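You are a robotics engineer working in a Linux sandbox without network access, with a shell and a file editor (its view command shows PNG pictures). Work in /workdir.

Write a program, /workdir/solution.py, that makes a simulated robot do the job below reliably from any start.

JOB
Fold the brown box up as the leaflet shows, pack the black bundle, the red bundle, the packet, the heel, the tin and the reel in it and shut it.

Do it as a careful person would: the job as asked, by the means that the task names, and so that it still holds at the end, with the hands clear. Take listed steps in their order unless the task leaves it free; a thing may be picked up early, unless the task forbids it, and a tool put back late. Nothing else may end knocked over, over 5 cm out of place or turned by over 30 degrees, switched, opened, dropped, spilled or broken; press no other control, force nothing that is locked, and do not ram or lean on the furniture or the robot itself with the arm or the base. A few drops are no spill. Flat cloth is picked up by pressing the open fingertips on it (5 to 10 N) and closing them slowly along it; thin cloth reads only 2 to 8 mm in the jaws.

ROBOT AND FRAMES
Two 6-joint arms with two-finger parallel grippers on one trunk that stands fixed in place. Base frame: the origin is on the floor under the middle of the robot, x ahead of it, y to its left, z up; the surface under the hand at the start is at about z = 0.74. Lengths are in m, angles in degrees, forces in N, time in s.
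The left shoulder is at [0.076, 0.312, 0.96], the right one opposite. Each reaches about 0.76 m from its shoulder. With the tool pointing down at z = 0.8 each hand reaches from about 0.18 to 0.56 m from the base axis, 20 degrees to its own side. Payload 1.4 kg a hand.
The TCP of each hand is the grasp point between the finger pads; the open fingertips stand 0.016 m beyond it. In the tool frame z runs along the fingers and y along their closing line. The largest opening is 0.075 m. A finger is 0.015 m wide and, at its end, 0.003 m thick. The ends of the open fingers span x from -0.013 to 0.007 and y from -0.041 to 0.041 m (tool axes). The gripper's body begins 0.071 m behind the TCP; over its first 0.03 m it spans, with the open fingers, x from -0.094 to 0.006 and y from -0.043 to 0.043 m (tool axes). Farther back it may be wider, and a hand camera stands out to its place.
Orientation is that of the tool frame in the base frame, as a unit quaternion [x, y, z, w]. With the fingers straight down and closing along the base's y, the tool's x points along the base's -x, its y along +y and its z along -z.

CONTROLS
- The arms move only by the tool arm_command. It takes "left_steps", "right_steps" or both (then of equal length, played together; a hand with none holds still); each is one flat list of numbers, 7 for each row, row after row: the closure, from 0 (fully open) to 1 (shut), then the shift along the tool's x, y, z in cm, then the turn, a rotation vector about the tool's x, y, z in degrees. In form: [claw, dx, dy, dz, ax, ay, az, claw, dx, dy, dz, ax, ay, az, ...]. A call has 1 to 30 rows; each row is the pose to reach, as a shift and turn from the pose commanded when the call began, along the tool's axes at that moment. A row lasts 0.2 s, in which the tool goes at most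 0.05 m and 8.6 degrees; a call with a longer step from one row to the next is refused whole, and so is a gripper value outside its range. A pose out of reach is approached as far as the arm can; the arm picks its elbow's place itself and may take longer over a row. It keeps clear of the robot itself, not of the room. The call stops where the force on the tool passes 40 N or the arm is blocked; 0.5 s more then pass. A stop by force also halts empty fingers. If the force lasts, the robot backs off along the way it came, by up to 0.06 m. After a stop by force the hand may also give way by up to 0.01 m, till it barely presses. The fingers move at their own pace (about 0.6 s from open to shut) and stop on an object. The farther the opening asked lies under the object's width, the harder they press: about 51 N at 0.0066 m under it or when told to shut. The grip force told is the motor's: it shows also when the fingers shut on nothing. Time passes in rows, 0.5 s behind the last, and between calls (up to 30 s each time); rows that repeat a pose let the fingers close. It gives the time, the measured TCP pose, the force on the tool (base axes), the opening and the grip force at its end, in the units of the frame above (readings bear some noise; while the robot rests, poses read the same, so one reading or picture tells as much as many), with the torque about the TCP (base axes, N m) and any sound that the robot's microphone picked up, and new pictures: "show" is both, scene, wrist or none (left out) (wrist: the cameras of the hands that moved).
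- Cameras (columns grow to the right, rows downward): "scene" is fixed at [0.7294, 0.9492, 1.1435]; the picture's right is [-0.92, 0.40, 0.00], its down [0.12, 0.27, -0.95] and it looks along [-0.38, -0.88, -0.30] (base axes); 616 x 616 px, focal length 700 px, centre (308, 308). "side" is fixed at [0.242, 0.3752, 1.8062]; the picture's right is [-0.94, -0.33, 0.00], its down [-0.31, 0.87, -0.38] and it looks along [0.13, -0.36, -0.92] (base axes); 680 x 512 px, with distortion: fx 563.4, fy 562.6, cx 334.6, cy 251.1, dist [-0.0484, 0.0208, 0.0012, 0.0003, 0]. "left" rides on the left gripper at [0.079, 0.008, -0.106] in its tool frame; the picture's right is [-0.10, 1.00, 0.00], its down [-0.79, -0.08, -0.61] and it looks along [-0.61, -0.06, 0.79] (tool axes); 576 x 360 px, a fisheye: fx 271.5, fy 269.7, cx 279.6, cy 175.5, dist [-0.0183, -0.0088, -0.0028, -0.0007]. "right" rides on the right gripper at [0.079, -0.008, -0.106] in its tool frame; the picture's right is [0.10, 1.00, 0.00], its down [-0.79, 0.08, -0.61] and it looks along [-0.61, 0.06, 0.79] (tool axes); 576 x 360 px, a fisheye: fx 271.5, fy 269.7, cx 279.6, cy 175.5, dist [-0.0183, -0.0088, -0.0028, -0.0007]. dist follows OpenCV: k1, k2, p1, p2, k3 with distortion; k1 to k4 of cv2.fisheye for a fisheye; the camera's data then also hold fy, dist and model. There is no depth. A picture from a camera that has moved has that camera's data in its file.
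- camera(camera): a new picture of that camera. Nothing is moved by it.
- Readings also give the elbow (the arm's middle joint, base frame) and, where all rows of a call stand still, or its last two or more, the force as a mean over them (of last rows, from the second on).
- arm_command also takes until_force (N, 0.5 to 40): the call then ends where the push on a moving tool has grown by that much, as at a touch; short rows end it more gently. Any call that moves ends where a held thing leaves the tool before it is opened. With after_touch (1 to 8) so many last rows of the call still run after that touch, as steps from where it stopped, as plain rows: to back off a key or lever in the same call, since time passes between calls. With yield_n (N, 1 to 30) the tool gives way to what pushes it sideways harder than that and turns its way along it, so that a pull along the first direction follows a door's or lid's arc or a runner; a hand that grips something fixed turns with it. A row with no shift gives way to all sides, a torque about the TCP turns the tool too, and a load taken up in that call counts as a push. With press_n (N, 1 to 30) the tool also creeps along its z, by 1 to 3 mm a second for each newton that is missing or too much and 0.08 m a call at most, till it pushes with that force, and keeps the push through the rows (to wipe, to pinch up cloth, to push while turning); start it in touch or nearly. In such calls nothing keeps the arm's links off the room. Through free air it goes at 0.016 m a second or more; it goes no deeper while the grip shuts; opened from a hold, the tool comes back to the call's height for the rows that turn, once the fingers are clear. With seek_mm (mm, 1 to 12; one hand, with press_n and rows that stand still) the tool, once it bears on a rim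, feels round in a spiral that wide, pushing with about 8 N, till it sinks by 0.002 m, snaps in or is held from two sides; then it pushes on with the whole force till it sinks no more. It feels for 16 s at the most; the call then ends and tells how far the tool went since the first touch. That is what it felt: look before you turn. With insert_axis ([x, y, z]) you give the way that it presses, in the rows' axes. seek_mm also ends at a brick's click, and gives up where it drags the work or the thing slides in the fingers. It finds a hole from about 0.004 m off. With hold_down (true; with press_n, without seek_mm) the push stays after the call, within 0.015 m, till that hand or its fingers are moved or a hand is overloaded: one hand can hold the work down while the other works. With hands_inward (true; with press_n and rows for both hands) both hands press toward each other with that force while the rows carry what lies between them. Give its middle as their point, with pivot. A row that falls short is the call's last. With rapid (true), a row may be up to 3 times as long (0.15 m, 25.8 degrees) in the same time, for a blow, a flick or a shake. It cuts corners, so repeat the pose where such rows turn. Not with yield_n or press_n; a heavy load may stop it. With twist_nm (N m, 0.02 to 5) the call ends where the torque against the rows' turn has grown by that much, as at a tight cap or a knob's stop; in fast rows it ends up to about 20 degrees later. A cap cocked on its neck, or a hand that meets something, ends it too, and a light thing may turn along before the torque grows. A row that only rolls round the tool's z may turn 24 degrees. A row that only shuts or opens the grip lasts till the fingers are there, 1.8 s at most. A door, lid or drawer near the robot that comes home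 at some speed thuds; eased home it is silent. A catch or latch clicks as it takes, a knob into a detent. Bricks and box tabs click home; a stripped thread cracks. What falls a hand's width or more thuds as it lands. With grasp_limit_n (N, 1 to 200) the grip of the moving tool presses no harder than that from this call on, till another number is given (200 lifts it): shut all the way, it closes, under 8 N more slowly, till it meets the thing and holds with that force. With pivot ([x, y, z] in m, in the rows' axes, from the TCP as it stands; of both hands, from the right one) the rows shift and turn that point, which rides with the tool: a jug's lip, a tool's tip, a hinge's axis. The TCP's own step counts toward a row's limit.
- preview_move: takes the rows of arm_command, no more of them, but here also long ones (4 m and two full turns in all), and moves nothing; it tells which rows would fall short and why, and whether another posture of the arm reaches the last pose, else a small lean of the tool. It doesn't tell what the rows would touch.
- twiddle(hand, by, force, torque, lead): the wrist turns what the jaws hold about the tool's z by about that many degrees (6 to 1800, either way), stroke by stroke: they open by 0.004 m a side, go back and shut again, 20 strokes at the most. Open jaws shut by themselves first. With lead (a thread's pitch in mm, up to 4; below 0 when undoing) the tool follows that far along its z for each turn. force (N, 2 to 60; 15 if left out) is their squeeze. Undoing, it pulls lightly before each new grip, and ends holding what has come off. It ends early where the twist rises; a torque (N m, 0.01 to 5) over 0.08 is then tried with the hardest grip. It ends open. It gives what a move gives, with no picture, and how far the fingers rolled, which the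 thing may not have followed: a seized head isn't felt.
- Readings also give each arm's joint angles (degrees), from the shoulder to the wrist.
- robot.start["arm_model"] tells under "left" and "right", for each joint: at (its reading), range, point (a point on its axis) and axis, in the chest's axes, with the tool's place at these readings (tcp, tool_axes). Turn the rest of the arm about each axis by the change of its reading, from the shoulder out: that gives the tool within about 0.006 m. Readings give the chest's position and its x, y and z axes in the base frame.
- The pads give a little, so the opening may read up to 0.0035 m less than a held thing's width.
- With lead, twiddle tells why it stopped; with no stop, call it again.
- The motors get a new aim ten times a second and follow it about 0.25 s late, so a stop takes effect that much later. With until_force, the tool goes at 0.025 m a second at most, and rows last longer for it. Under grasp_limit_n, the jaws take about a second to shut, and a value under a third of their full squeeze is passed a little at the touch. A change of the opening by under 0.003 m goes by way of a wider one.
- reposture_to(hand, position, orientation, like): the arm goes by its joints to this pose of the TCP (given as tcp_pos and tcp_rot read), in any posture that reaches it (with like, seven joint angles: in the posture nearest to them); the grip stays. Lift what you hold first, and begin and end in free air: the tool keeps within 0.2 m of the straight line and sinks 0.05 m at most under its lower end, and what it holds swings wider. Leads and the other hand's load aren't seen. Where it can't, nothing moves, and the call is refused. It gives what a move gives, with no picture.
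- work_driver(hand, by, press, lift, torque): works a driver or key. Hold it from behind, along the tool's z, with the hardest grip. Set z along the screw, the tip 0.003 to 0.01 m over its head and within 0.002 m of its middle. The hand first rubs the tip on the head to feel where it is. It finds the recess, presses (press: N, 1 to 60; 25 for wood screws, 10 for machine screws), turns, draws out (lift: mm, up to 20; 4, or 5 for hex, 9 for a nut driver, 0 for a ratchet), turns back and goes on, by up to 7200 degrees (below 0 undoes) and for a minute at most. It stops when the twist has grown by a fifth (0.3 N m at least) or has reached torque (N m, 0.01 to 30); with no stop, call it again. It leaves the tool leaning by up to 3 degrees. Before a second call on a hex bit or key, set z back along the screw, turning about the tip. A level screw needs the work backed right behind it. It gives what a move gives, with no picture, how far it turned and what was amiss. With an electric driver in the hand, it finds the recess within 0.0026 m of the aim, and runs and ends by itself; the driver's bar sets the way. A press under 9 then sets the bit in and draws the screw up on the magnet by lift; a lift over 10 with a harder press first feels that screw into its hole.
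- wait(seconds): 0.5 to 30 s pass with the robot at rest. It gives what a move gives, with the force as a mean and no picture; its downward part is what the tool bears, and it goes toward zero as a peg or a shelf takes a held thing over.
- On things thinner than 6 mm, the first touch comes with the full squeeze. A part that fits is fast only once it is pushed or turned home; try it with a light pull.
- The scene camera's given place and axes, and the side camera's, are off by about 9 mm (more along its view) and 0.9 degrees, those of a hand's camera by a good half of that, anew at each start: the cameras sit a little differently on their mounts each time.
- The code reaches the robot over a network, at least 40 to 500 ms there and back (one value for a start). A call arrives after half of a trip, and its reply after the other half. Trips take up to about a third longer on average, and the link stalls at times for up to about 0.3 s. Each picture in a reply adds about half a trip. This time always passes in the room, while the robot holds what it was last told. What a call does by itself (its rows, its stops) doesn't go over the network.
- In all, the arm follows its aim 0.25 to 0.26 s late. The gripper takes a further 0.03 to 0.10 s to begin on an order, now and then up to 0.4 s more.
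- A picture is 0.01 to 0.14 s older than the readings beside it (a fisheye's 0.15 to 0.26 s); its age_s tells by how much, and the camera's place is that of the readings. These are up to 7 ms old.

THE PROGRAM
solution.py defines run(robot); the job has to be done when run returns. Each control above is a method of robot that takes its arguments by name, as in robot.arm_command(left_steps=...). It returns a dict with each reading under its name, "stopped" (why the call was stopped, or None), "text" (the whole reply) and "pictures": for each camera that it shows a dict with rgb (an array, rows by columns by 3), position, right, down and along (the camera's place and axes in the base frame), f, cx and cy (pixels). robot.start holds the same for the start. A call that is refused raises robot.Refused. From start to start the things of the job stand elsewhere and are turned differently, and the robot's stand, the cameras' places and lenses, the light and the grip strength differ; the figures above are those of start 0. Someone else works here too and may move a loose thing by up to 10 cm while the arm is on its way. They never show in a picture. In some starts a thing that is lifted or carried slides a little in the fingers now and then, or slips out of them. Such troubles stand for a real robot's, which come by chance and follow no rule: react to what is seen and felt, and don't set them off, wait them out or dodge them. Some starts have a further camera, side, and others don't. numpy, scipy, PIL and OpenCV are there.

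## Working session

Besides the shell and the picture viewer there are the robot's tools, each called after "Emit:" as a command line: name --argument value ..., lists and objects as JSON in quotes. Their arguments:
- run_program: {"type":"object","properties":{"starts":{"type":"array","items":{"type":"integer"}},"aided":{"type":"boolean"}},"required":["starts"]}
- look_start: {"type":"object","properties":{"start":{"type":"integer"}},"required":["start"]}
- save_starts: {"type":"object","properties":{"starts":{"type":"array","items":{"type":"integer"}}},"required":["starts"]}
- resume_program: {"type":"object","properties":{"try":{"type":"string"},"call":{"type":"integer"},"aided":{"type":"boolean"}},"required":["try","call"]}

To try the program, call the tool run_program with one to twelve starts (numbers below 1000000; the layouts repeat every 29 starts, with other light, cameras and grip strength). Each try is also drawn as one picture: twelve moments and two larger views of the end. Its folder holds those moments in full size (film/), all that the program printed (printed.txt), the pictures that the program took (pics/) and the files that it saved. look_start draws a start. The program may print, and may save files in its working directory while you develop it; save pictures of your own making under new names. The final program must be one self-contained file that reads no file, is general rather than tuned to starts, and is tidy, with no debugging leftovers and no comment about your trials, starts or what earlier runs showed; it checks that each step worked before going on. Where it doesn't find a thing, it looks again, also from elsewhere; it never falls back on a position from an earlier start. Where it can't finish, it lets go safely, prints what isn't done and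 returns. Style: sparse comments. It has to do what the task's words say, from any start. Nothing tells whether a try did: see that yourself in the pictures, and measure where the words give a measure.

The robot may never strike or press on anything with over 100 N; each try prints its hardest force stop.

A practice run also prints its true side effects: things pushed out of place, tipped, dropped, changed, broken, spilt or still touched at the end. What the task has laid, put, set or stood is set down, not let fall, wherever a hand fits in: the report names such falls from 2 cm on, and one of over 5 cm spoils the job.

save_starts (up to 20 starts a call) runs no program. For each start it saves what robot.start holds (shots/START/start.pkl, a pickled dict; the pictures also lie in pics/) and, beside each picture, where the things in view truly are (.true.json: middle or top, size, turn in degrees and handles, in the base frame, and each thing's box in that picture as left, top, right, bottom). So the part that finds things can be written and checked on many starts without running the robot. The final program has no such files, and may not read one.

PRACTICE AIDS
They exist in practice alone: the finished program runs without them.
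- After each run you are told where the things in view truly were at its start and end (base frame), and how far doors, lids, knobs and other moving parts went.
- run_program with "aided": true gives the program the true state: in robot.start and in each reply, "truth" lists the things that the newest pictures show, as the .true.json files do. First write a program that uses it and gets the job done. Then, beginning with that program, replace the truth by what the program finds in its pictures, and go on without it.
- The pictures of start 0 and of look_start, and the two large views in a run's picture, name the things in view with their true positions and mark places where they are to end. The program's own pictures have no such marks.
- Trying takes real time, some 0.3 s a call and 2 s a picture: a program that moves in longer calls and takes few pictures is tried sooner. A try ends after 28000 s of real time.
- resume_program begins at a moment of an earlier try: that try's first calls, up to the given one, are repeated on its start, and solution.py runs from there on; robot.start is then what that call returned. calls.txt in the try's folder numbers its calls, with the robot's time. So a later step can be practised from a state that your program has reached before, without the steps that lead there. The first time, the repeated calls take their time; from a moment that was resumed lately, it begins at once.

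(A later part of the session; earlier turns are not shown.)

```bash
cd /workdir && cat src/i_pack.py src/j_job.py
```

```text
# ---- moving the things and the blank

GRASP = np.array([-1.0, 0.0, 14.5])
SLOTS = {"packet": (-24, 70, 180), "black bundle": (2, 24, 180), "reel": (36, 72, 90),
         "red bundle": (2, -20, 180), "tin": (30, -69, -90), "heel": (-29, -68, -90)}
# Rectangles of the box frame that the blank and the low grippers need: x from and to, half width.
BLANK = [(-183, 300, 102), (280, 320, 92), (-136, 134, 157), (100, 262, 145)]
FOLDED = [(-96, 250, 124)]
INSIDE = [(-62, 70, 95)]
NEEDED = [(-140, 150, 160), (-140, -100, 180), (-15, 55, 242), (70, 150, 180)]
NEEDED_BY_TALL = [(-165, -105, 318), (-165, -25, 250), (-15, 105, 275)]


def beyond(rectangles, P):
    """How far points lie outside all of these rectangles; below zero inside."""
    x0, x1, half = np.array(rectangles, float).T
    d = np.stack([np.maximum(x0 - P[..., :1], P[..., :1] - x1), np.abs(P[..., 1:2]) - half])
    return (np.linalg.norm(np.maximum(d, 0), axis=0) + np.minimum(d.max(0), 0)).min(-1)


class Packer(Folder):
    def __init__(self, robot):
        super().__init__(robot)
        self.places, self.loose = {}, list(SLOTS)
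        self.middle = self.edge = None

    def on_the_table(self, p):
        return self.edge - 60 < p[0] < self.edge + 620 and abs(p[1] - self.middle) < TABLE_HALF + 110

    def locate(self, names, pictures, least=0.5):
        for name in names:
            self.places[name] = find_thing(THINGS[name], pictures, self.on_the_table, least)

    def find(self, names, pictures=()):
        """Finds things, looking from more and more places, at last down into the box."""
        self.locate(names, pictures)
        for poses in (SURVEY[1:], SEARCH + SURVEY):
            lost = [name for name in names if self.places[name] is None]
            if lost:
                self.park()
                self.locate(lost, self.survey(poses))
        for hand in HANDS:
            lost = [name for name in names if self.places[name] is None]
            if lost and self.walled():
                self.travel(hand, self.at(hand, [40, 15, 150], *lean(5, 0, 180)), 75, height=170)
                self.locate(lost, [self.picture(hand)], 0.35)
                self.park(hand)

    def glance(self, hand, name):
        """Looks for a thing near its last place, if need be also from the side, and for its neighbours."""
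        last = self.places[name][:3, 3]

        def near(p):
            return np.linalg.norm(p - last) < 130

        for aside in (False, True):
            if aside:
                self.go(hand, Step(self.eased(hand, pose([10, 45 * SIDE[hand], 15]) @ self.hands[hand].goal), pace=20))
            picture = self.picture(hand)
            self.places[name] = find_thing(THINGS[name], [picture], near, 0.35)
            for other in self.loose:
                if other != name and self.hand_for(other) == hand:
                    T = find_thing(THINGS[other], [picture], near, 0.6)
                    self.places[other] = self.places[other] if T is None else T
            if self.places[name] is not None:
                return True
        return False

    def walled(self):
        return self.angles["front"] > 70

    def in_box(self, name):
        T = self.places[name]
        return T is not None and self.walled() and (np.abs(apply(inv(self.box), T[:3, 3])[:2]) < [76, 103]).all()

    def hand_for(self, name):
        y = 0 if self.places[name] is None else self.places[name][1, 3] - self.box[1, 3]
        return "left" if (y if abs(y) > 110 else SLOTS[name][1]) > 0 else "right"

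    def radius(self, hand, P):
        return np.linalg.norm((P - self.hands[hand].arm.points[0])[..., :2], axis=-1)

    def room(self, name, P):
        """How far points keep from the other things and from the box. The flat blank may be overlapped a little."""
        others = [-depth_in(THINGS[n].outline, apply(inv(T), P)) for n, T in self.places.items() if n != name and T is not None]
        P = apply(inv(self.box), P)
        box = -beyond(INSIDE, P) if self.in_box(name) else beyond(FOLDED if self.walled() else BLANK, P) + 16
        return np.min(others + [box], 0)

    def grasp(self, hand, name, T):
        """For a thing at T: the room that the jaws have, below zero if it can't be gripped, and the tool's heading."""
        thing, p = THINGS[name], T[:3, 3]
        toward = heading(self.hands[hand].arm.points[0] - p)
        headings = [toward + wrap(heading(T[:3, 0]) - toward, 180)] if thing.period else \
            180 - SIDE[hand] * np.array([20, 45, 70, 0, 90, -25])
        options = [(min(10, self.room(name, apply(pose(p, rot(Z, a)), thing.jaws)).min()), a) for a in headings
                   if p[0] > np.interp(abs(wrap(a - 180)), [0, 30, 60, 90, 105], [292, 286, 254, 246, 266])
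                   and 190 < self.radius(hand, p) < 478]
        return max(options, key=lambda option: option[0], default=(-20, None))

    def in_reach(self, hand, name):
        return self.places[name] is not None and self.grasp(hand, name, self.places[name])[0] > 0

    def remoteness(self, name):
        hand, T = self.hand_for(name), self.places[name]
        return np.inf if T is None else self.radius(hand, T[:3, 3]) + 1000 * (not self.in_reach(hand, name))

    def drag_goal(self, hand, name):
        """The shift that brings a thing past its neighbours to where it can be gripped."""
        T = self.places[name]
        goals = np.array([(x, self.middle + y, TABLE) for x in range(270, 540, 12) for y in range(-294, 295, 12)])
        goals = goals[(self.radius(hand, goals) < 456) & (self.room(name, goals) > 20) & (goals[:, 0] > self.edge + 40)]

        def merit(goal):
            shift = goal - T[:3, 3]
            room = self.room(name, apply(T, THINGS[name].body) + np.linspace(0.2, 1, 17)[:, None, None] * shift)
            grip = min(self.grasp(hand, name, pose(shift + x * X) @ T)[0] for x in (-15, 0))
            return (min(room.min(), 20) + 0.3 * min(room[-1].min(), 35) + 2 * grip - 0.06 * np.linalg.norm(shift)
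                    + min(TABLE_HALF - 45 - abs(goal[1] - self.middle), 0))

        return max(goals[np.argsort(np.linalg.norm(goals - T[:3, 3], axis=1))[:250]], key=merit) - T[:3, 3]

    def fingertip(self, hand, tip):
        """The pose for pressing on a point. It leans only about the closing line, which keeps the pads lowest."""
        out, far = unit((tip - self.hands[hand].arm.points[0]) * [1, 1, 0]), self.radius(hand, tip)
        tilt = np.interp(far, [460, 555, 600, 640, 690], [0, 20, 30, 40, 50]) - 15 * ramp(tip[0], 330, 270)
        beyond_middle = min(7 * ramp(far, 560, 660), 699 - far - (tip[2] - TABLE - 20) / 3)
        return tool(tip + out * beyond_middle, rot(np.cross(out, Z), tilt) @ -Z, -out)

    def drag(self, hand, name):
        """Draws a thing into reach: a flat one under the shut fingers, one that would topple between the jaws."""
        H, thing = self.hands[hand], THINGS[name]
        gripped = thing.height > 25

        def at(lift, shift=0.0):
            return self.fingertip(hand, self.places[name][:3, 3] + Z * (thing.height + lift) + shift)

        self.travel(hand, at(35 + 40 * self.in_box(name)), 66 * gripped, height=130)
        for _ in range(2):
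            before = self.places[name]
            if not self.glance(hand, name):
                return
            moved = apart(before, self.places[name])[0] > 15
            if moved and self.in_reach(hand, name):
                return
            self.go(hand, Step(at(20 + 55 * self.in_box(name)), pace=12))
            if not moved:
                break
        shift, done = self.drag_goal(hand, name), 1
        if gripped:
            T = at(10 - thing.height)
            self.go(hand, Step(T, pace=8), Step(None, 0, rows=6), squeeze=20)
            self.check_grip(hand, 18, 65)
            self.go(hand, Step(pose(shift) @ T, pace=10))
            self.attempt(hand, Step(H.T, rows=2), Step(None, 60, rows=4), squeeze=200)
        else:
            self.go(hand, Step(at(0), pace=5), Step(at(-1), push=-4 * Z, rows=2))
            for done in np.linspace(0, 1, int(np.linalg.norm(shift) / 45) + 2):
                self.go(hand, Step(at(-1, done * shift), push=1.5 * min(1, 9 * done) * unit(shift) - 4 * Z, pace=10))
                if H.tip[2] < TABLE + thing.height - 10:
                    break
        self.places[name] = pose(shift) @ self.places[name] if done == 1 else None
        self.let_up(hand, 55)

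    def holds(self, hand):
        return self.hands[hand].gap > 18 and self.hands[hand].squeeze > 10

    def pick(self, hand, name, over):
        """Grips a thing and lifts it by `over`; gives how high the fingertips are when it stands. If the grip fails or
        turns slack, the thing is put back and the answer is None."""
        H, thing, boxed = self.hands[hand], THINGS[name], self.in_box(name)
        toward, hover = self.grasp(hand, name, self.places[name])[1], 55 + 35 * boxed

        def at(z):
            return tool(self.places[name][:3, 3] + z * Z, -Z, rot(Z, toward) @ X, GRASP)

        self.travel(hand, at(hover), min(75, thing.width + 28), height=130)
        for _ in range(4):
            before = at(hover)
            if not self.glance(hand, name) or not self.in_reach(hand, name):
                return None
            room, toward = self.grasp(hand, name, self.places[name])
            opening = min(75, thing.width + 12 + 1.6 * room)
            self.go(hand, Step(at(hover), opening, pace=20))
            shift, turn = apart(before, at(hover))
            if shift < 8 and turn < 12:
                break
        self.go(hand, Step(at(2), pace=10), Step(at(0), push=-2 * Z, rows=2))
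        felt = H.tip[2] - TABLE
        if felt < 12 + 18 * boxed:
            self.go(hand, Step(at(felt + 4), rows=2), Step(None, 0, rows=6), squeeze=35)
            height = H.tip[2] - TABLE - felt
            lifted = all(self.holds(hand) and self.attempt(hand, Step(at(felt + 4 + z), pace=9)) for z in (18, 40, over))
            if lifted and self.holds(hand):
                return height
            if H.gap > 18:
                self.attempt(hand, Step(at(felt + 4), pace=12))
            self.attempt(hand, Step(None, opening, rows=3), squeeze=200)
        self.let_up(hand, 50)
        return None

    def set_down(self, hand, name, target, height, over):
        """Carries the held thing `over` mm above the table to target(hand), and feels for a place where it stands."""
        H, goal = self.hands[hand], target(hand)

        def at(z, aside=(0, 0)):
            return tool(goal[:3, 3] + [*aside, height + z], -Z, goal[:3, 0], GRASP)

        self.travel(hand, at(over - 15), height=over + height + GRASP[2], pace=10)
        if self.walled() and self.holds(hand):
            self.look(near=True)
            goal = target(hand)
        for aside in ((0, 0), (0, 7), (0, -7), (7, 0), (-7, 0), (0, 0)):
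            self.check_grip(hand, 18, 65)
            self.go(hand, Step(at(max(28, H.tip[2] - TABLE - height - 3), aside), pace=8), Step(at(28, aside), pace=8),
                    Step(at(1, aside), pace=5), Step(at(0, aside), push=-1.5 * Z, rows=2))
            if H.tip[2] < goal[2, 3] + height + 11 or not self.holds(hand):
                break
        self.check_grip(hand, 18, 65)
        top = H.tip[2] - TABLE - height + THINGS[name].height
        self.attempt(hand, Step(H.T), Step(None, H.gap + 9, rows=3), squeeze=200)
        self.let_up(hand, over - 10)
        if top > 54:
            raise Failed(f"the {name} stands on something")
        return goal

    def bring(self, name, target, over=48):
        """Sets a thing down at target(hand), its foot there and the tool's x along that x; gives the hand or None."""
        for _ in range(8):
            if self.places[name] is None:
                self.find([name])
            if self.places[name] is None:
                break
            hand = self.hand_for(name)
            self.park(OTHER[hand])
            try:
                if not self.in_reach(hand, name):
                    self.drag(hand, name)
                elif (height := self.pick(hand, name, over)) is not None:
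                    self.places[name] = self.set_down(hand, name, target, height, over)
                    return hand
            except Failed:
                self.recover()
                self.look()
                self.places[name] = None
        return None

    def recover(self):
        """Takes the load off both hands, sets down what they carry, opens them and draws them back."""
        for hand, H in self.hands.items():
            self.attempt(hand, Step(H.T, rows=2))
        for hand, H in self.hands.items():
            for _ in range(30 * (H.claw > 0.9 and H.gap > 15)):
                if not self.attempt(hand, Step(pose(-6 * Z) @ H.goal, pace=3)) or H.T[2, 3] > H.goal[2, 3] + 6:
                    break
            if H.tip[2] < TABLE + 200 or H.claw > 0.9 and H.gap > 1:
                self.attempt(hand, Step(None, min(75, H.gap + 16) * (H.gap > 1), rows=3), squeeze=200)
                self.attempt(hand, Step(self.eased(hand, H.goal @ pose(-50 * Z)), pace=12))
        self.park()

    def at_home(self, within=(15, 5)):
        return np.less(apart(self.box, self.home), within).all()

    def spot_for(self, hand, name):
        """A place for a thing that is in the way, or None if none is better than its own."""
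        thing = THINGS[name]
        rim = thing.body * [1, 1, 0]

        def cost(P, margin):
            needed = beyond(NEEDED + NEEDED_BY_TALL * (thing.height > 25), apply(inv(self.home), P)).min(-1)
            swept = np.min([beyond(BLANK, apply(inv(blend(self.box, self.home, t)), P)).min(-1)
                            for t in np.linspace(0, 1, 6)], 0)
            near_edge = np.interp(P[..., 0].mean(-1) - self.edge, [100, 200], [1, 1 if self.at_home() else 0.08])
            return np.maximum(margin - needed, 0) + near_edge * np.maximum(margin - swept, 0)

        now = cost(apply(self.places[name], rim), 0)
        if now < 5:
            return None
        spots = np.array([on_table(x, y, yaw) for x in np.arange(max(self.edge + 25, 260), 560, 10)
                          for y in self.middle + SIDE[hand] * np.arange(90, TABLE_HALF - 17, 7)
                          for yaw in (180 - 70 * SIDE[hand], 180)[:1 + (x > 298)]])
        P = np.array([apply(T, rim) for T in spots])
        jaws = np.array([apply(T, thing.jaws) for T in spots])
        room = np.minimum(self.room(name, P).min(1), self.room(name, jaws).min(1) + 5)
        reach = self.radius(hand, spots[:, :3, 3])
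        free = (room > 22) & (reach > 205) & (reach < 465)
        total = cost(P, 5) + 0.1 * np.maximum(45 - room, 0) + 0.005 * np.abs(spots[:, :2, 3] - self.places[name][:2, 3]).sum(1)
        total += 0.1 * np.maximum(np.abs(spots[:, 1, 3] - self.middle) - TABLE_HALF + 50, 0) + 1e3 * ~free
        return spots[total.argmin()] if total.min() < now else None

    def slide_blank(self):
        """Slides the flat blank home under the fingertips. The hand with the longer way presses harder."""
        def at(hand, box, z=0):
            return self.fingertip(hand, apply(box, MIRROR[hand] * [104, 131, z]))

        for hand in HANDS:
            self.travel(hand, at(hand, self.box, 40), 0)
        for _ in range(6):
            self.look()
            if self.at_home((7, 2)):
                break
            first = flat(self.box)
            ways = {h: apart(at(h, first), at(h, self.home))[0] for h in HANDS}
            longest = max(ways.values())
            path = [blend(first, self.home, t) for t in np.linspace(0, min(1, 90 / longest), int(min(longest, 90) / 12) + 2)[1:]]
            pushes = {h: -max(3, 11 * ways[h] / longest) * Z for h in HANDS}
            self.rig.move(**{h: [Step(at(h, first, 25), pace=12), Step(at(h, first, 1), pace=6),
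                                 Step(at(h, first), push=pushes[h], rows=2)] for h in HANDS})
            for _ in range(4):
                self.rig.move(**{h: [Step(at(h, B), push=pushes[h]) for B in path] for h in HANDS})
                short = {h: (apply(at(h, path[-1]), TIP) - H.tip) * [1, 1, 0] for h, H in self.hands.items()}
                if max(map(np.linalg.norm, short.values())) < 3:
                    break
                for h, v in short.items():
                    pushes[h][:2] = np.clip(pushes[h] + 0.9 * v / self.hands[h].give(unit(v)), -7, 7)[:2]
                path = path[-1:] * 2
            self.box = path[-1]
            self.rig.move(**{h: [Step(push=-3 * Z, rows=2), Step(at(h, self.box, 40), pace=10)] for h in HANDS})

    def tidy(self, pictures=()):
        """Finds the loose things and sets aside those that are in the way."""
        self.find(self.loose, pictures)
        seen = [name for name in self.loose if self.places[name] is not None and not self.in_box(name)]
        for name in sorted(seen, key=lambda n: self.places[n][0, 3]):
            spot = None if self.places[name] is None else self.spot_for(self.hand_for(name), name)
            if spot is not None:
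                self.bring(name, lambda hand: spot)
        self.park()
        self.look()

    def prepare(self):
        """Brings the blank square in front of the robot, and the things out of its way."""
        pictures = self.calibrate()
        self.edge = apply(self.box, [(-181, 100, 0), (-181, -100, 0), (-135, 145, 0), (-135, -145, 0)])[:, 0].min()
        self.middle = table_middle(pictures, apply(self.box, 70 * X)[1])
        self.home = on_table(np.clip(self.edge + 95, 355, 362), np.clip(self.middle, -30, 30))
        for _ in range(6):
            self.tidy(pictures)
            if self.at_home():
                return
            try:
                self.slide_blank()
            except Failed:
                self.recover()
            pictures = self.survey(SURVEY[1:])
            self.look()
        raise Failed("the blank could not be put in place")

    def pack(self, name):
        """Sets a thing in its place in the box. It counts as packed unless it is then seen somewhere else."""
        hand = self.bring(name, lambda hand: self.frame(hand) @ pose([*SLOTS[name][:2], 3], rot(Z, SLOTS[name][2])), 80)
        if hand:
            self.look()
            seen = self.glance(hand, name)
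        if hand and not seen or self.in_box(name):
            self.loose.remove(name)
            self.places[name] = None


# ---- shutting the lid, and the job as a whole

LID_LEANS = leans((48, -8, 52, 180), (90, -10, 45, 180), (115, -6, 44, 170), (150, -8, 32, 110), (180, -5, 25, 100))


class Job(Packer):
    def __init__(self, robot):
        super().__init__(robot)
        self.load = dict.fromkeys(HANDS, 0.0)
        self.left_to_do = ["fold the box", "pack the things", "shut the lid"]

    def follow(self, **legs):
        """One short move of each hand named. A hand that falls short along its way leans harder the next time."""
        for hand, (_, _, bounds, _) in legs.items():
            self.load[hand] = np.clip(self.load[hand], *bounds)
        try:
            self.rig.move(**{h: [Step(T, 0, way * self.load[h] + drag, pace=8, rows=2)]
                             for h, (T, way, _, drag) in legs.items()})
        except Stopped:
            self.load = {h: load / 2 for h, load in self.load.items()}
            return
        for hand, (T, way, bounds, _) in legs.items():
            H = self.hands[hand]
            self.load[hand] = np.clip(self.load[hand] + 0.7 * ((apply(T, TIP) - H.tip) @ way) / H.give(way), *bounds)

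    def on_lid(self, back, lid, bounds=(0, 6), drag=1.0, away=0.0):
        """The left fingers push near the lid's crease, so that the back wall rises before the lid comes down."""
        spot = [np.interp(back + lid, [40, 100, 130], values) for values in ([200, 190, 173], [80, 55, 45])]
        T, normal = self.against("left", "lid", dict(back=back, lid=lid), spot, *LID_LEANS(back + lid), away)
        return T, normal, bounds, np.cross(normal, self.box[:3, 1]) * drag

    def in_front(self, x, z, most=7.0, y=-38, forward=21):
        return self.at("right", [x, y, z], *lean(forward, 15, 90)), self.box[:3, 0], (0, most), 0 * Z

    def on_flap(self, swing, flap, out=32.0, away=0.0):
        """The right fingertips `out` mm from the flap's crease. They push toward the lid's crease, so the lid stays up."""
        back = np.clip(self.angles["back"], 82, 90)
        T = self.against("right", "flap", dict(back=back, lid=swing - back, flap=flap), (277 + out, -38),
                         *lean(29, 15, 90), away)[0]
        return T, unit(apply(self.frame("right"), [80, 38, 55]) - apply(T, TIP)), (0, 0 if away else 7), 0 * Z

    def swing(self):
        """How far the lid has turned from lying open; 180 when it is shut."""
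        return self.angles["back"] + self.angles["lid"]

    def lower_lid(self):
        """Pushes the lid over till the wings are inside, with the right fingers before the box as a stop."""
        back, lid = self.angles["back"], self.angles["lid"]
        self.travel("right", self.in_front(-98, 85)[0], 0)
        self.travel("left", self.on_lid(back, lid, away=12)[0] @ pose(-58 * Z), 0, height=150)
        self.aim()
        self.rig.move(left=[Step(self.on_lid(back, lid, away=12)[0], pace=12)],
                      right=[Step(self.in_front(-92, 35)[0], pace=12)])
        self.load.update(left=0.5, right=0.0)
        keys = [(60, max(lid, 20) + 5, 0), (90, max(lid + 10, 33), 0), (93, 50, 0.5), (94, 57, 1)]
        keys = [(back, lid, 0)] + [key for key in keys[:-1] if key[0] + key[1] > back + lid + 8] + keys[-1:]
        for back, lid, drag in between(keys, 4):
            self.follow(left=self.on_lid(back, lid, drag=drag), right=self.in_front(-84, 35))
        for x, z in ((-104, 45), (-108, 104)):
            self.follow(left=self.on_lid(90, 59), right=self.in_front(x, z, 0))
        self.expect(3, dict(back=88))
        self.expect(8, dict(lid=63))

    def bend_flap(self):
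        """Bends the flap till it will clear the front wall; how far from its crease the fingertips are, or None."""
        self.aim(scan=["flap"])
        for i in range(6):
            swing = self.swing()
            if not 138 < swing < 165:
                raise Failed("the lid is not where the flap can be tucked")
            self.follow(left=self.on_lid(90, 60), right=self.on_flap(swing, self.angles["flap"], away=8))
            self.aim()
            if i and abs(self.swing() - swing) < 2 and swing > 149.5:
                break
        swing, first, load = self.swing(), self.angles["flap"], self.load["left"]
        for t in (0, 0.25, 0.5, 0.75, 1, 1):
            self.follow(left=self.on_lid(90, swing - 90, (load + 1.5 * t, 8)),
                        right=self.on_flap(swing - t, first + (108 - first) * t))
        self.expect(4, dict(back=89, lid=swing - 89))
        self.expect(3, dict(flap=102))
        self.aim()
        along, _, across = apply(inv(frames(self.angles)["lid"]), MIRROR["right"] * self.where("right")) - 277 * X
        if along < 3 and 15 < across < 40 and self.swing() < 162:
            return np.hypot(along, across)
        for x in (-80, -108):
            self.follow(left=self.on_lid(90, 59, (0, load)), right=self.in_front(x, 104, 0))
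        self.expect(15, dict(flap=78))

    def tuck_flap(self):
        """Lowers the lid and goes down with its flap behind the front wall."""
        self.stand(self.loading("right"), (15, 6))
        self.lower_lid()
        out = self.bend_flap() or self.bend_flap() or self.bend_flap()
        if not out:
            raise Failed("the flap could not be bent")
        bounds, last = (self.load["left"], 10), 180 - np.degrees(np.arcsin((out + 1) / 148.7))
        for swing in np.linspace(self.swing(), last, 8)[1:]:
            self.follow(left=self.on_lid(90, swing - 89, bounds), right=self.on_flap(swing, 110, out))
        self.follow(left=self.on_lid(90, last - 87, bounds), right=self.on_flap(last + 1, 110, out))
        for lid, x, z in ((82, -80, 56), (86, -100, 88), (89, -100, 88)):
            self.follow(left=self.on_lid(90, lid, bounds, 1.5), right=self.in_front(x, z, 0))
        self.expect(3, dict(back=89))
        self.expect(8, dict(lid=86))
        self.expect(1, dict(flap=90))
        self.aim()

    def press_lid(self):
        self.travel("right", self.in_front(-56, 88)[0], 0, height=90)
        self.load["right"] = 0
        for z in (68, 55, 48, 44, 44):
            self.follow(right=(self.in_front(-56, z)[0], -Z, (0, 12), 0 * Z))
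        self.park("left")
        self.rig.wait(20)
        self.let_up("right", 60)
        self.rig.wait(20)
        self.expect(5, dict(back=89, lid=91))

    def ensure(self, what, done, act, *hinges):
        """Repeats an action till the pictures show that it has worked."""
        for again in range(4):
            if done():
                return
            try:
                if again and self.loose:
                    self.tidy()
                act()
            except Failed:
                self.recover()
                self.expect(25, {n: self.angles[n] for n in hinges})
            self.park()
            self.look(scan=hinges)
        if not done():
            raise Failed(what)

    def stand(self, target, within=(12, 5)):
        """Slides the box to a place, by the best hold that it offers."""
        def slide():
            raised = [hand for hand in HANDS if self.angles[hand + " side"] > 55]
            if not raised:
                return self.slide_blank()
            hand = max(raised, key=lambda h: min(apply(B, MIRROR[h] * [-76, 200, 0])[0] for B in (self.box, target)))
            self.park(OTHER[hand])
            if self.latched() and apply(self.box, MIRROR[hand] * [-76, 130, 0])[0] > 240:
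                self.take_front(hand, 31)
            else:
                self.take_wall(hand)
            self.shift_box(hand, target)
            self.let_go(hand, 40)

        self.ensure("the box could not be moved", lambda: np.less(apart(self.box, target), within).all(), slide)

    def latched(self):
        return self.rig.clicks >= 2 and self.walled()

    def fold_side(self, hand):
        def act():
            self.stand(self.home, (22, 7))
            self.side_up(hand)

        self.ensure(f"the {hand} side is not up", lambda: self.angles[hand + " side"] > 68, act, hand + " side")

    def fold_ears(self):
        for hand in HANDS[::-1]:
            def act():
                self.stand(self.home, (22, 7))
                self.ears_in(hand)

            self.ensure(f"the {hand} ears are not in", lambda: not self.ears_out(hand), act,
                        *(f"{hand} {which} ear" for which in self.ears_out(hand)))

    def fold_flap(self):
        self.ensure("the flap is not in", lambda: self.angles["flap"] > 55, self.flap_in, "back", "lid", "flap")

    def fold(self):
        def front():
            self.fold_ears()
            self.stand(self.home, (22, 7))
            self.front_up()

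        def wing(hand):
            self.fold_ears()
            self.wing_in(hand)

        for hand in HANDS:
            self.fold_side(hand)
        self.fold_ears()
        self.ensure("the front wall is not locked", self.latched, front, "front")
        self.expect(1, dict(front=90, top=82, inner=98))
        for hand in HANDS[::-1]:
            self.ensure(f"the {hand} wing is not in", lambda: self.angles[hand + " wing"] > 80, lambda: wing(hand),
                        "back", "lid", hand + " wing")
        self.fold_flap()

    def fill(self):
        """Packs one side's things, the near ones first, then the other side's, and looks whether any is left."""
        for _ in range(3):
            for hand in HANDS:
                own = [name for name in self.loose if SLOTS[name][1] * SIDE[hand] > 0]
                while own:
                    self.stand(self.loading(hand), (25, 10))
                    own.sort(key=self.remoteness)
                    self.pack(own.pop(0))
                self.park()
            self.locate(SLOTS, self.survey(SURVEY[1:]))
            self.look()
            self.loose = [n for n, T in self.places.items() if (n in self.loose or T is not None) and not self.in_box(n)]
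            self.places = {n: T if n in self.loose else None for n, T in self.places.items()}
            if all(T is None for T in self.places.values()):
                return
        raise Failed(f"these are not in the box: {', '.join(self.loose)}")

    def close(self):
        def shut():
            if self.swing() < 168:
                self.expect(15, dict(flap=72))
                self.look(scan=["flap"])
                self.fold_flap()
                self.tuck_flap()
            if self.swing() >= 168:
                self.press_lid()

        self.ensure("the lid does not stay shut", lambda: self.swing() > 174 and self.match > 0.8, shut, "back", "lid")


def run(robot):
    job = Job(robot)
    try:
        job.prepare()
        for stage in (job.fold, job.fill, job.close):
            stage()
            job.left_to_do.pop(0)
        print(f"The box is shut, but I lost sight of: {', '.join(job.loose)}." if job.loose else
              "The box is folded, packed and shut.")
    except Failed as problem:
        print(f"Stopped, because {problem}. Not done: {', '.join(job.left_to_do)}.")
        with suppress(Failed):
            job.recover()
```

```bash
cd /workdir && cat src/a_geometry.py src/b_camera.py src/c_arms.py
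```

```text
"""Folds the flat card blank into a box, packs six things in it and shuts it.

Lengths are in mm, angles in degrees, forces in N. The box frame has its origin under the middle of the bottom,
x toward the lid and y to the left. Moves are written for the left hand and mirrored for the right one.
"""
import re
import time
from contextlib import suppress

import cv2
import numpy as np
from scipy.spatial.transform import Rotation

X, Y, Z = np.eye(3)
HANDS = ("left", "right")
OTHER = {"left": "right", "right": "left"}
SIDE = {"left": 1, "right": -1}
MIRROR = {"left": np.array([1, 1, 1]), "right": np.array([1, -1, 1])}
TABLE = 740.0
TIP = np.array([3.0, 0.0, 14.5])                        # shut fingertips in the tool frame


class Failed(Exception):
    pass


class Stopped(Failed):
    pass


# ---- geometry

def unit(v):
    v = np.asarray(v, float)
    return v / (np.linalg.norm(v, axis=-1, keepdims=True) + 1e-12)


def turned(vector):
    return cv2.Rodrigues(np.radians(np.asarray(vector, float)))[0]


def rot(axis, deg):
    return turned(unit(axis) * deg)


def rotvec(R):
    return np.degrees(Rotation.from_matrix(R[:3, :3]).as_rotvec())


def pose(p=(0, 0, 0), R=np.eye(3)):
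    T = np.eye(4)
    T[:3, :3], T[:3, 3] = R, p
    return T


def nudge(x):
    return pose(x[:3], turned(x[3:6]))


def about(point, axis, deg):
    R = rot(axis, deg)
    return pose(point - R @ point, R)


def on_table(x, y, yaw=0.0):
    return pose([x, y, TABLE], rot(Z, yaw))


def heading(v):
    return np.degrees(np.arctan2(v[1], v[0]))


def flat(T):
    return on_table(T[0, 3], T[1, 3], heading(T[:3, 0]))


def inv(T):
    return pose(-T[:3, :3].T @ T[:3, 3], T[:3, :3].T)


def apply(T, P):
    return np.asarray(P, float) @ T[:3, :3].T + T[:3, 3]


def blend(A, B, t):
    return pose(A[:3, 3] * (1 - t) + B[:3, 3] * t, A[:3, :3] @ turned(rotvec(inv(A) @ B) * t))


def apart(A, B):
    return np.linalg.norm(A[:3, 3] - B[:3, 3]), np.linalg.norm(rotvec(inv(A) @ B))


def wrap(a, period=360):
    return (a + period / 2) % period - period / 2


def between(keys, count):
    """The rows after the first of a table, with `count` even steps from each row to the next."""
    keys = np.array(keys, float)
    return np.concatenate([np.linspace(a, b, count + 1)[1:] for a, b in zip(keys[:-1], keys[1:])])


def robust_step(residual, x, sigma, scale):
    """One Gauss-Newton step on Cauchy-weighted residuals with a zero-mean prior on x."""
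    r = residual(x)
    J = np.array([(residual(x + e * 1e-3) - r) / 1e-3 for e in np.eye(len(x))]).T
    w = 1 / (scale ** 2 + r ** 2)
    return x - np.linalg.solve(J.T @ (J * w[:, None]) + np.diag(1 / sigma ** 2), J.T @ (w * r) + x / sigma ** 2)


def tool(tip, z, x, at=TIP):
    """The tool pose that has its point `at` on `tip`, its fingers along z and its flat side toward x."""
    z = unit(z)
    y = unit(np.cross(z, x))
    R = np.array([np.cross(y, z), y, z]).T
    return pose(np.asarray(tip, float) - R @ at, R)


def lean(forward=0.0, inward=0.0, toward=180.0):
    """Directions of the fingers, tipped away from the robot and toward the middle, and of their flat side."""
    return rot(X, -inward) @ rot(Y, -forward) @ -Z, rot(Z, toward) @ X


def leans(*keys):
    """A lean for each fold angle, from rows of: angle, forward, inward, toward."""
    K = np.array(keys, float)
    return lambda a: lean(*(np.interp(a, K[:, 0], K[:, i]) for i in (1, 2, 3)))


# ---- hand cameras

class Picture:
    def __init__(self, data):
        self.rgb = data["rgb"]
        self.f = np.array([data["f"], data.get("fy", data["f"])])
        self.c = np.array([data["cx"], data["cy"]])
        self.k = np.asarray(data["dist"], float)
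        axes = np.array([data["right"], data["down"], data["along"]]).T
        self.T = pose(np.asarray(data["position"]) * 1000, Rotation.from_matrix(axes).as_matrix())

    def project(self, P, T=None):
        v = apply(inv(self.T if T is None else T), P)
        r = np.linalg.norm(v[..., :2], axis=-1, keepdims=True) + 1e-9
        t = np.minimum(np.arctan2(r, v[..., 2:]), 1.45)
        return v[..., :2] / r * t * np.polyval([*self.k[::-1], 1], t * t) * self.f + self.c

    def rays(self, px):
        seen = (np.asarray(px, float) - self.c) / self.f
        t = d = np.linalg.norm(seen, axis=-1, keepdims=True) + 1e-9
        for _ in range(6):
            t = d / np.polyval([*self.k[::-1], 1], np.minimum(t, 1.45) ** 2)
        return np.concatenate([seen / d * np.sin(t), np.cos(t)], -1) @ self.T[:3, :3].T

    def on_level(self, px, z):
        rays = self.rays(px)
        return self.T[:3, 3] + rays * (z - self.T[2, 3]) / np.minimum(rays[..., 2:], -0.02)

    def inside(self, px, rim=3):
        h, w = self.rgb.shape[:2]
        ok = (px[..., 0] > rim) & (px[..., 0] < w - 1 - rim) & (px[..., 1] > rim) & (px[..., 1] < h - 1 - rim)
        return ok & (np.linalg.norm((px - self.c) / self.f, axis=-1) < 1.03)

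    def develop(self, white, mount):
        """Adds the white-balanced colour, the brightness, how card-like each pixel is and where the gripper isn't."""
        tint, self.light = colours(self.rgb)
        tint = (tint - white).astype(np.float32)
        self.hue, self.saturation = np.degrees(np.arctan2(tint[..., 1], tint[..., 0])), np.linalg.norm(tint, axis=-1)
        brown, stray = tint @ CARD / (CARD @ CARD), np.abs(tint @ unit(CARD[::-1] * [1, -1]))
        self.card = (ramp(brown, 0.2, 0.9) * ramp(brown, 2.1, 1.7) * ramp(stray, 0.13, 0.07)).astype(np.float32)
        hidden = np.zeros(self.light.shape, np.uint8)
        for s in (1, -1):
            for part in zip(FINGER_SHADOW[:-1], FINGER_SHADOW[1:]):
                P = [(x, s * (self.gap / 2 + y), z) for z, back, half in part for x, y in ((7, 0), (7, half), (back, 0))]
                cv2.fillConvexPoly(hidden, cv2.convexHull(np.int32(self.project(P, mount))), 1)
        cv2.fillPoly(hidden, [np.int32(self.project(BODY_SHADOW, mount))], 1)
        rows, columns = np.indices(hidden.shape)
        self.free = (self.inside(np.stack([columns, rows], -1)) & (cv2.dilate(hidden, np.ones((7, 7))) == 0)
                     ).astype(np.float32)


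CARD = np.array([0.175, -0.23])                         # tint: logs of red and of blue over green
FINGER_SHADOW = [(15, -3, 3), (0, -16, 5.5), (-20, -28, 10.5), (-50, -60, 23), (-62, -90, 25)]
BODY_SHADOW = [(7, y, -62) for y in range(-54, 55, 18)] + [(7, 54, -140), (7, 0, -140), (7, -54, -140)]


def ramp(v, zero, one):
    return np.clip((v - zero) / (one - zero), 0, 1)


def colours(rgb):
    logs = np.log(cv2.GaussianBlur(rgb.astype(np.float32), (0, 0), 0.6) + 3)
    return logs[..., ::2] - logs[..., 1:2], logs[..., 1]


def find_white(pictures):
    """A camera's colour cast: the tint that is common both as the light table and, shifted, as the card."""
    tint, light = (np.concatenate([part[:230:2, ::2].reshape(115 * part.shape[1] // 2, -1) for part in parts])
                   for parts in zip(*(colours(p.rgb) for p in pictures)))
    bins = np.arange(-0.405, 0.41, 0.01)
    table, card = (cv2.GaussianBlur(np.histogram2d(*t.T, bins=bins)[0], (0, 0), 1.5)
                   for t in (tint[light[:, 0] > np.log(100)], tint[light[:, 0] > np.log(60)] - CARD))
    return bins[list(np.unravel_index(np.argmax(table * card), table.shape))] + 0.005


def sample(image, px):
    grid = px.reshape(len(px), -1, 2).astype(np.float32)
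    return cv2.remap(image, grid, None, cv2.INTER_LINEAR).reshape(px.shape[:-1] + image.shape[2:])


def peak(score):
    """Sub-sample place and height of the maximum of each row."""
    rows = np.arange(len(score))
    k = np.clip(score.argmax(1), 1, score.shape[1] - 2)
    a, b, c = score[rows, k - 1], score[rows, k], score[rows, k + 1]
    return k + np.clip(0.5 * (a - c) / np.minimum(a - 2 * b + c, -1e-6), -1, 1), b


FINGER_OUTER = [(7, 40.6, 12), (7, 42.8, 0), (7, 44.9, -12), (7, 48.0, -20), (7, 60.6, -50)]
FINGER_INNER = [(5.5, 37.5, 14), (-3.1, 37.5, 14.1), (-8, 37.5, 9.5), (-17.4, 37.5, -1.6), (-30.5, 37.5, -22.5)]


def fit_mount(pictures, mount):
    """Where the hand camera sits on the tool, from the outline of the open fingers."""
    P, D, side = [], [], []
    for line, out in ((FINGER_OUTER, 1), (FINGER_INNER, -1)):
        for a, b in zip(np.array(line[:-1], float), np.array(line[1:], float)):
            for t in np.arange(0, 1, 1.5 / np.linalg.norm(b - a)):
                for hand in HANDS:
                    P.append((a + t * (b - a)) * MIRROR[hand])
                    D.append(unit(b - a) * MIRROR[hand])
                    side.append(SIDE[hand] * out)
    P, D, side, pic = np.array(P), np.array(D), np.array(side), pictures[0]
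    grey = np.mean([p.rgb.max(-1) for p in pictures], 0).astype(np.float32)
    coarse = np.log(cv2.GaussianBlur(grey, (0, 0), 0.6) + 20)
    x, sigma = np.zeros(6), np.array([5, 5, 5, 0.4, 0.4, 0.4])
    for reach in (30, 16, 8, 4, 3):
        px = pic.project(P, mount @ nudge(x))
        along = unit(pic.project(P + 0.1 * D, mount @ nudge(x)) - px)
        normal = np.c_[along[:, 1], -along[:, 0]] * side[:, None]
        steps = np.arange(-reach - 1, reach + 1.1, 0.5)
        line = sample(coarse if reach > 4 else grey, px[:, None] + normal[:, None] * steps[:, None])
        found = px + normal * (peak(line[:, 4:] - line[:, :-4])[0] / 2 - reach)[:, None]
        for _ in range(5):
            x = robust_step(lambda v: ((pic.project(P, mount @ nudge(v)) - found) * normal).sum(1), x, sigma,
                            max(0.7, reach / 5))
    return mount @ nudge(x)


# ---- arms

JOINTS = [0, 1, 3, 4, 5, 6]
STICK = np.array([0.15, 1.2, 0.8, 0.82, 0.85, 0.9])     # joint friction as an angle
SAG = np.array([0.0, 0.3, 0.2, 0.0, 0.0, 0.0])
GAIN = np.radians([80, 80, 80, 10, 10, 10])             # joint stiffness, N m per degree
PLAY = np.array([-0.15, 0.0, 0.1, -0.4, -0.55, -0.85])  # backlash


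class Arm:
    """Kinematics of one arm, and a fitted model of how the real tool differs from its readings."""
    SIGMA = np.r_[[2.5] * 6, [3.0] * 3, [0.7] * 3, [2.0] * 3, [0.6] * 6, [0.25] * 6]

    def __init__(self, model, chest):
        self.at = np.array(model["at"])[JOINTS]
        self.low, self.high = np.array(model["range"])[JOINTS].T
        self.low[2] = 18
        self.points = (np.array(model["point"])[JOINTS] + chest) * 1000
        self.axes = unit(np.array(model["axis"])[JOINTS])
        self.home = pose((np.array(model["tcp"]) + chest) * 1000,
                         Rotation.from_matrix(np.array(model["tool_axes"]).T).as_matrix())
        self.K = np.array([np.cross(np.eye(3), a) for a in self.axes])
        self.set_error(np.zeros(len(self.SIGMA)))

    def set_error(self, e):
        self.error = e
        self.foot = pose(self.points[0]) @ nudge(e[6:12]) @ pose(-self.points[0])
        self.end = pose(e[12:15])

    def chain(self, q):
        a = np.radians(q - self.at)[:, None, None]
        turns = np.eye(3) + np.sin(a) * self.K + (1 - np.cos(a)) * (self.K @ self.K)
        R, p, points, axes = np.eye(3), np.zeros(3), np.empty((6, 3)), np.empty((6, 3))
        for i in range(6):
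            points[i], axes[i] = R @ self.points[i] + p, R @ self.axes[i]
            R = R @ turns[i]
            p = points[i] - R @ self.points[i]
        return pose(p, R) @ self.home, points, axes

    def fk(self, q):
        return self.chain(q)[0]

    def jacobian(self, q):
        T, points, axes = self.chain(q)
        return T, np.vstack([np.cross(axes, T[:3, 3] - points).T, axes.T])

    def ik(self, T, q=None):
        if q is None:
            q = np.array([heading(T[:3, 3] - self.points[0]) * self.axes[0][2], 40, 80, 40, 90, 0])
        for _ in range(25):
            M, J = self.jacobian(q)
            miss = np.r_[T[:3, 3] - M[:3, 3], cv2.Rodrigues(T[:3, :3] @ M[:3, :3].T)[0].ravel() * 200]
            if np.abs(miss).max() < 0.02:
                return np.r_[q[:5], wrap(q[5])], True
            J[3:] *= 200
            step = np.degrees(np.linalg.solve(J.T @ J + 10 * np.eye(6), J.T @ miss))
            q = q + step * min(1, 25 / np.abs(step).max())
            q[2] = max(q[2], 2)
        return q, False

    def slip(self, q, way):
        e = self.error
        return e[:6] + e[15:21] * (q - [40, 40, 80, 50, 90, 0]) / 50 + (PLAY + e[21:27]) * way

    def real(self, q, way):
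        return self.foot @ self.fk(q + self.slip(q, way)) @ self.end

    def solve(self, T, q=None, way=0.0):
        """Motor angles that bring the real tool to T, and how many degrees they keep from the joints' ends."""
        joints, found = self.ik(inv(self.foot) @ T @ inv(self.end), q)
        q = joints - self.slip(joints - self.slip(joints, way), way)
        return q, min((q - self.low).min(), (self.high - q).min()) if found else -np.inf


class Step:
    """A waypoint: real tool pose, opening, force to lean with, and the most mm per row on the way there."""

    def __init__(self, T=None, gap=None, push=(0, 0, 0), pace=30.0, rows=1, swing=False):
        self.T, self.gap, self.push = T, gap, np.asarray(push, float)
        self.pace, self.rows, self.swing = pace, rows, swing


class Hand:
    def __init__(self, name, start):
        self.name = name
        self.arm = Arm(start["arm_model"][name], np.array(start["chest position"]))
        self.read(start)
        self.settle()
        self.way, self.astray = np.zeros(6), False
        self.claw = float(np.clip(1 - self.gap / 75, 0, 1))
        self.mount = inv(self.told) @ Picture(start["pictures"][name]).T

    def read(self, reply):
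        n = self.name
        self.told = pose(np.array(reply[n + "_tcp_pos"]) * 1000, Rotation.from_quat(reply[n + "_tcp_rot"]).as_matrix())
        self.q = np.array(reply[n + "_joint angles"])[JOINTS]
        self.force = np.array(reply[n + "_force"])
        self.gap, self.squeeze = reply[n + "_finger_gap"] * 1000, reply[n + "_grasp_force"]

    def settle(self):
        """Takes the measured pose as the commanded one, as the robot does after a stop."""
        self.sent, self.aim, self.at = self.told, self.q, self.q
        self.lead, self.push, self.moved = np.zeros(6), np.zeros(3), False

    def fell_short(self, at_the_end):
        """Estimates the pose that the robot has commanded in place of one out of reach."""
        self.sent, self.astray = self.told @ inv(self.arm.fk(self.aim)) @ self.sent if at_the_end else self.told, True
        if at_the_end:
            self.aim = self.q

    @property
    def T(self):
        return self.arm.real(self.q, self.way)

    @property
    def goal(self):
        return self.arm.real(self.aim, self.way)

    @property
    def tip(self):
        return apply(self.T, TIP)

    def give(self, direction):
        """How many mm the tip yields for each newton along this direction."""
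        lever = self.arm.jacobian(self.q)[1][:3].T @ direction
        return lever @ np.radians(lever / 1000 / GAIN)

    def flex(self, q):
        return self.arm.jacobian(q)[1][:3].T @ self.push / 1000 / GAIN

    def rows(self, step):
        """Commands for one waypoint, led by the joints' friction and by the force asked."""
        arm = self.arm
        if step.T is None and step.push.any() and not self.moved:
            self.aim = self.q
        self.moved = True
        A, push, first, out = self.goal, self.push, self.aim, []
        B = A if step.T is None else step.T
        self.claw = self.claw if step.gap is None else 1 - step.gap / 75
        far, turn = apart(A, B)
        count = max(step.rows, int(np.ceil(max(far / step.pace, turn / min(7.0, step.pace)))))
        if step.swing:
            last, room = arm.solve(B, None, self.way)
            count = max(count, int(np.abs(last - first).max() / 8) + 1)
        for t in np.arange(1, count + 1) / count:
            q, room = (first + t * (last - first), room) if step.swing else arm.solve(blend(A, B, t), self.aim, self.way)
            if room < -6:
                raise Failed(f"the {self.name} arm cannot reach {B[:3, 3].round()}")
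            way = np.clip(self.way + (q - self.aim) / 0.7, -1, 1)
            q = np.clip(q - arm.slip(q, way) + arm.slip(q, self.way), arm.low, arm.high)
            self.aim, self.way, self.push = q, way, push + t * (step.push - push)
            q = q + self.flex(q)
            moving = np.abs(q - self.at) > 0.15
            self.lead, self.at = np.where(moving, np.sign(q - self.at), self.lead), np.where(moving, q, self.at)
            command = np.clip(q + STICK * self.lead - SAG, arm.low + [0.5, 0.5, -3.5, 0.5, 0.5, 0.5], arm.high - 0.5)
            out.append((arm.fk(command), self.claw))
        return out


class Rig:
    def __init__(self, robot):
        self.robot = robot
        self.hands = {n: Hand(n, robot.start) for n in HANDS}
        self.clicks, self.still = 0, True

    def call(self, control, **args):
        self.still = control == "camera"
        try:
            reply = getattr(self.robot, control)(**args)
        except self.robot.Refused as refusal:
            raise Failed(f"the robot refused a move: {refusal}")
        self.clicks += sum(line.count("click") for line in reply.get("text", "").split("\n") if "heard" in line)
        if "left_tcp_pos" in reply:
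            for hand in self.hands.values():
                hand.read(reply)
        return reply

    def picture(self, name):
        if not self.still:
            time.sleep(0.25)
        hand = self.hands[name]
        picture = Picture(self.call("camera", camera=name)["pictures"][name])
        picture.hand, picture.q, picture.way, picture.gap = name, hand.q, hand.way, hand.gap
        return self.locate(picture)

    def locate(self, picture):
        """Places the camera of a picture by the arm's model."""
        hand = self.hands[picture.hand]
        T = hand.arm.real(picture.q, picture.way)
        picture.T, picture.tip = T @ hand.mount, apply(T, TIP)
        return picture

    def plan(self, plans):
        """Rows for lists of Steps, one list for each hand named, in step with each other."""
        tracks = {n: [] for n in plans}
        for hand in map(self.hands.get, plans):
            hand.at, hand.moved = hand.q + hand.flex(hand.q), False
        for i in range(max(map(len, plans.values()))):
            for n, plan in plans.items():
                if i < len(plan):
                    tracks[n] += self.hands[n].rows(plan[i])
            longest = max(map(len, tracks.values()))
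            for track in tracks.values():
                track += track[-1:] * (longest - len(track))
        return [dict(zip(tracks, row)) for row in zip(*tracks.values())]

    def move(self, squeeze=None, **plans):
        hands = [self.hands[n] for n in plans]
        before = [dict(vars(hand)) for hand in hands]
        try:
            rows = self.plan(plans)
        except Failed:
            for hand, state in zip(hands, before):
                vars(hand).update(state)
            raise
        self.play(rows, squeeze)
        for _ in range(3):
            before = [hand.q for hand in hands]
            if not any(np.abs(hand.q - hand.aim).max() > 4 and not hand.push.any() for hand in hands):
                break
            self.play(rows[-1:] * 2)
            if max(np.abs(hand.q - q).max() for hand, q in zip(hands, before)) < 1:
                break

    def spread(self, rows):
        """The rows with more between them wherever a step would be too long."""
        last, out = {n: self.hands[n].sent for n in rows[0]}, []
        for row in rows:
            parts = 1 + int(max(max(far / 48, turn / 8.3) for n in row for far, turn in [apart(last[n], row[n][0])]))
            out += [{n: (blend(last[n], T, k / parts), claw) for n, (T, claw) in row.items()} for k in range(1, parts + 1)]
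            last = {n: row[n][0] for n in row}
        return out

    def play(self, rows, squeeze=None):
        """Sends rows. A call that ends only because card came loose from the jaws is taken up where it ended."""
        rows, patience = self.spread(rows), 3
        while rows:
            held = {n: (hand.sent, hand.claw) for n, hand in self.hands.items()}
            reply = self.send(rows[:30], squeeze)
            stop = str(reply["stopped"] or "")
            if "left the tool" in stop and patience:
                for hand in self.hands.values():
                    hand.sent = hand.told
                done = min([int(row) for row in re.findall(r"row (\d+)", stop)] + [len(rows), 30]) - 1
                rows, patience = self.spread([held | row for row in rows[done:]]), patience - 1
                continue
            if stop:
                self.halt(stop, rows[0])
            for name, why in re.findall(r"(left|right) hand out of reach(.*)", reply["text"]):
                self.hands[name].fell_short(len(rows) <= 30)
                if any(float(far) > 0.02 for far in re.findall(r"short by ([\d.]+) m", why)):
                    raise Stopped(f"the {name} arm fell short")
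            rows = self.spread(rows[30:]) if rows[30:] else []

    def halt(self, why, moving=()):
        """A stop takes the load off both hands; one that was only holding the work presses again."""
        idle = {n: [Step(push=hand.push, rows=2)] for n, hand in self.hands.items() if n not in moving and hand.push.any()}
        for hand in self.hands.values():
            hand.settle()
        if idle and moving:
            self.move(**idle)
        raise Stopped(why)

    def wait(self, seconds):
        stop = self.call("wait", seconds=seconds)["stopped"]
        if stop:
            self.halt(stop)

    def resync(self, name):
        """Rows are relative, so a command that the robot has altered is given anew as an absolute pose."""
        hand = self.hands[name]
        if hand.astray or np.abs(hand.q - hand.aim).max() > 1.6:
            self.call("reposture_to", hand=name, position=list(hand.sent[:3, 3] / 1000),
                      orientation=list(Rotation.from_matrix(hand.sent[:3, :3]).as_quat()), like=list(np.insert(hand.q, 2, 0)))
            hand.astray = False

    def send(self, rows, squeeze):
        args = {} if squeeze is None else {"grasp_limit_n": squeeze}
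        for n in rows[0]:
            back = inv(self.hands[n].sent)
            args[n + "_steps"] = [float(v) for row in rows for D in [back @ row[n][0]]
                                  for v in (row[n][1], *D[:3, 3] / 10, *rotvec(D))]
        reply = self.call("arm_command", **args)
        for n in rows[0]:
            self.hands[n].sent = rows[-1][n][0]
        return reply
```

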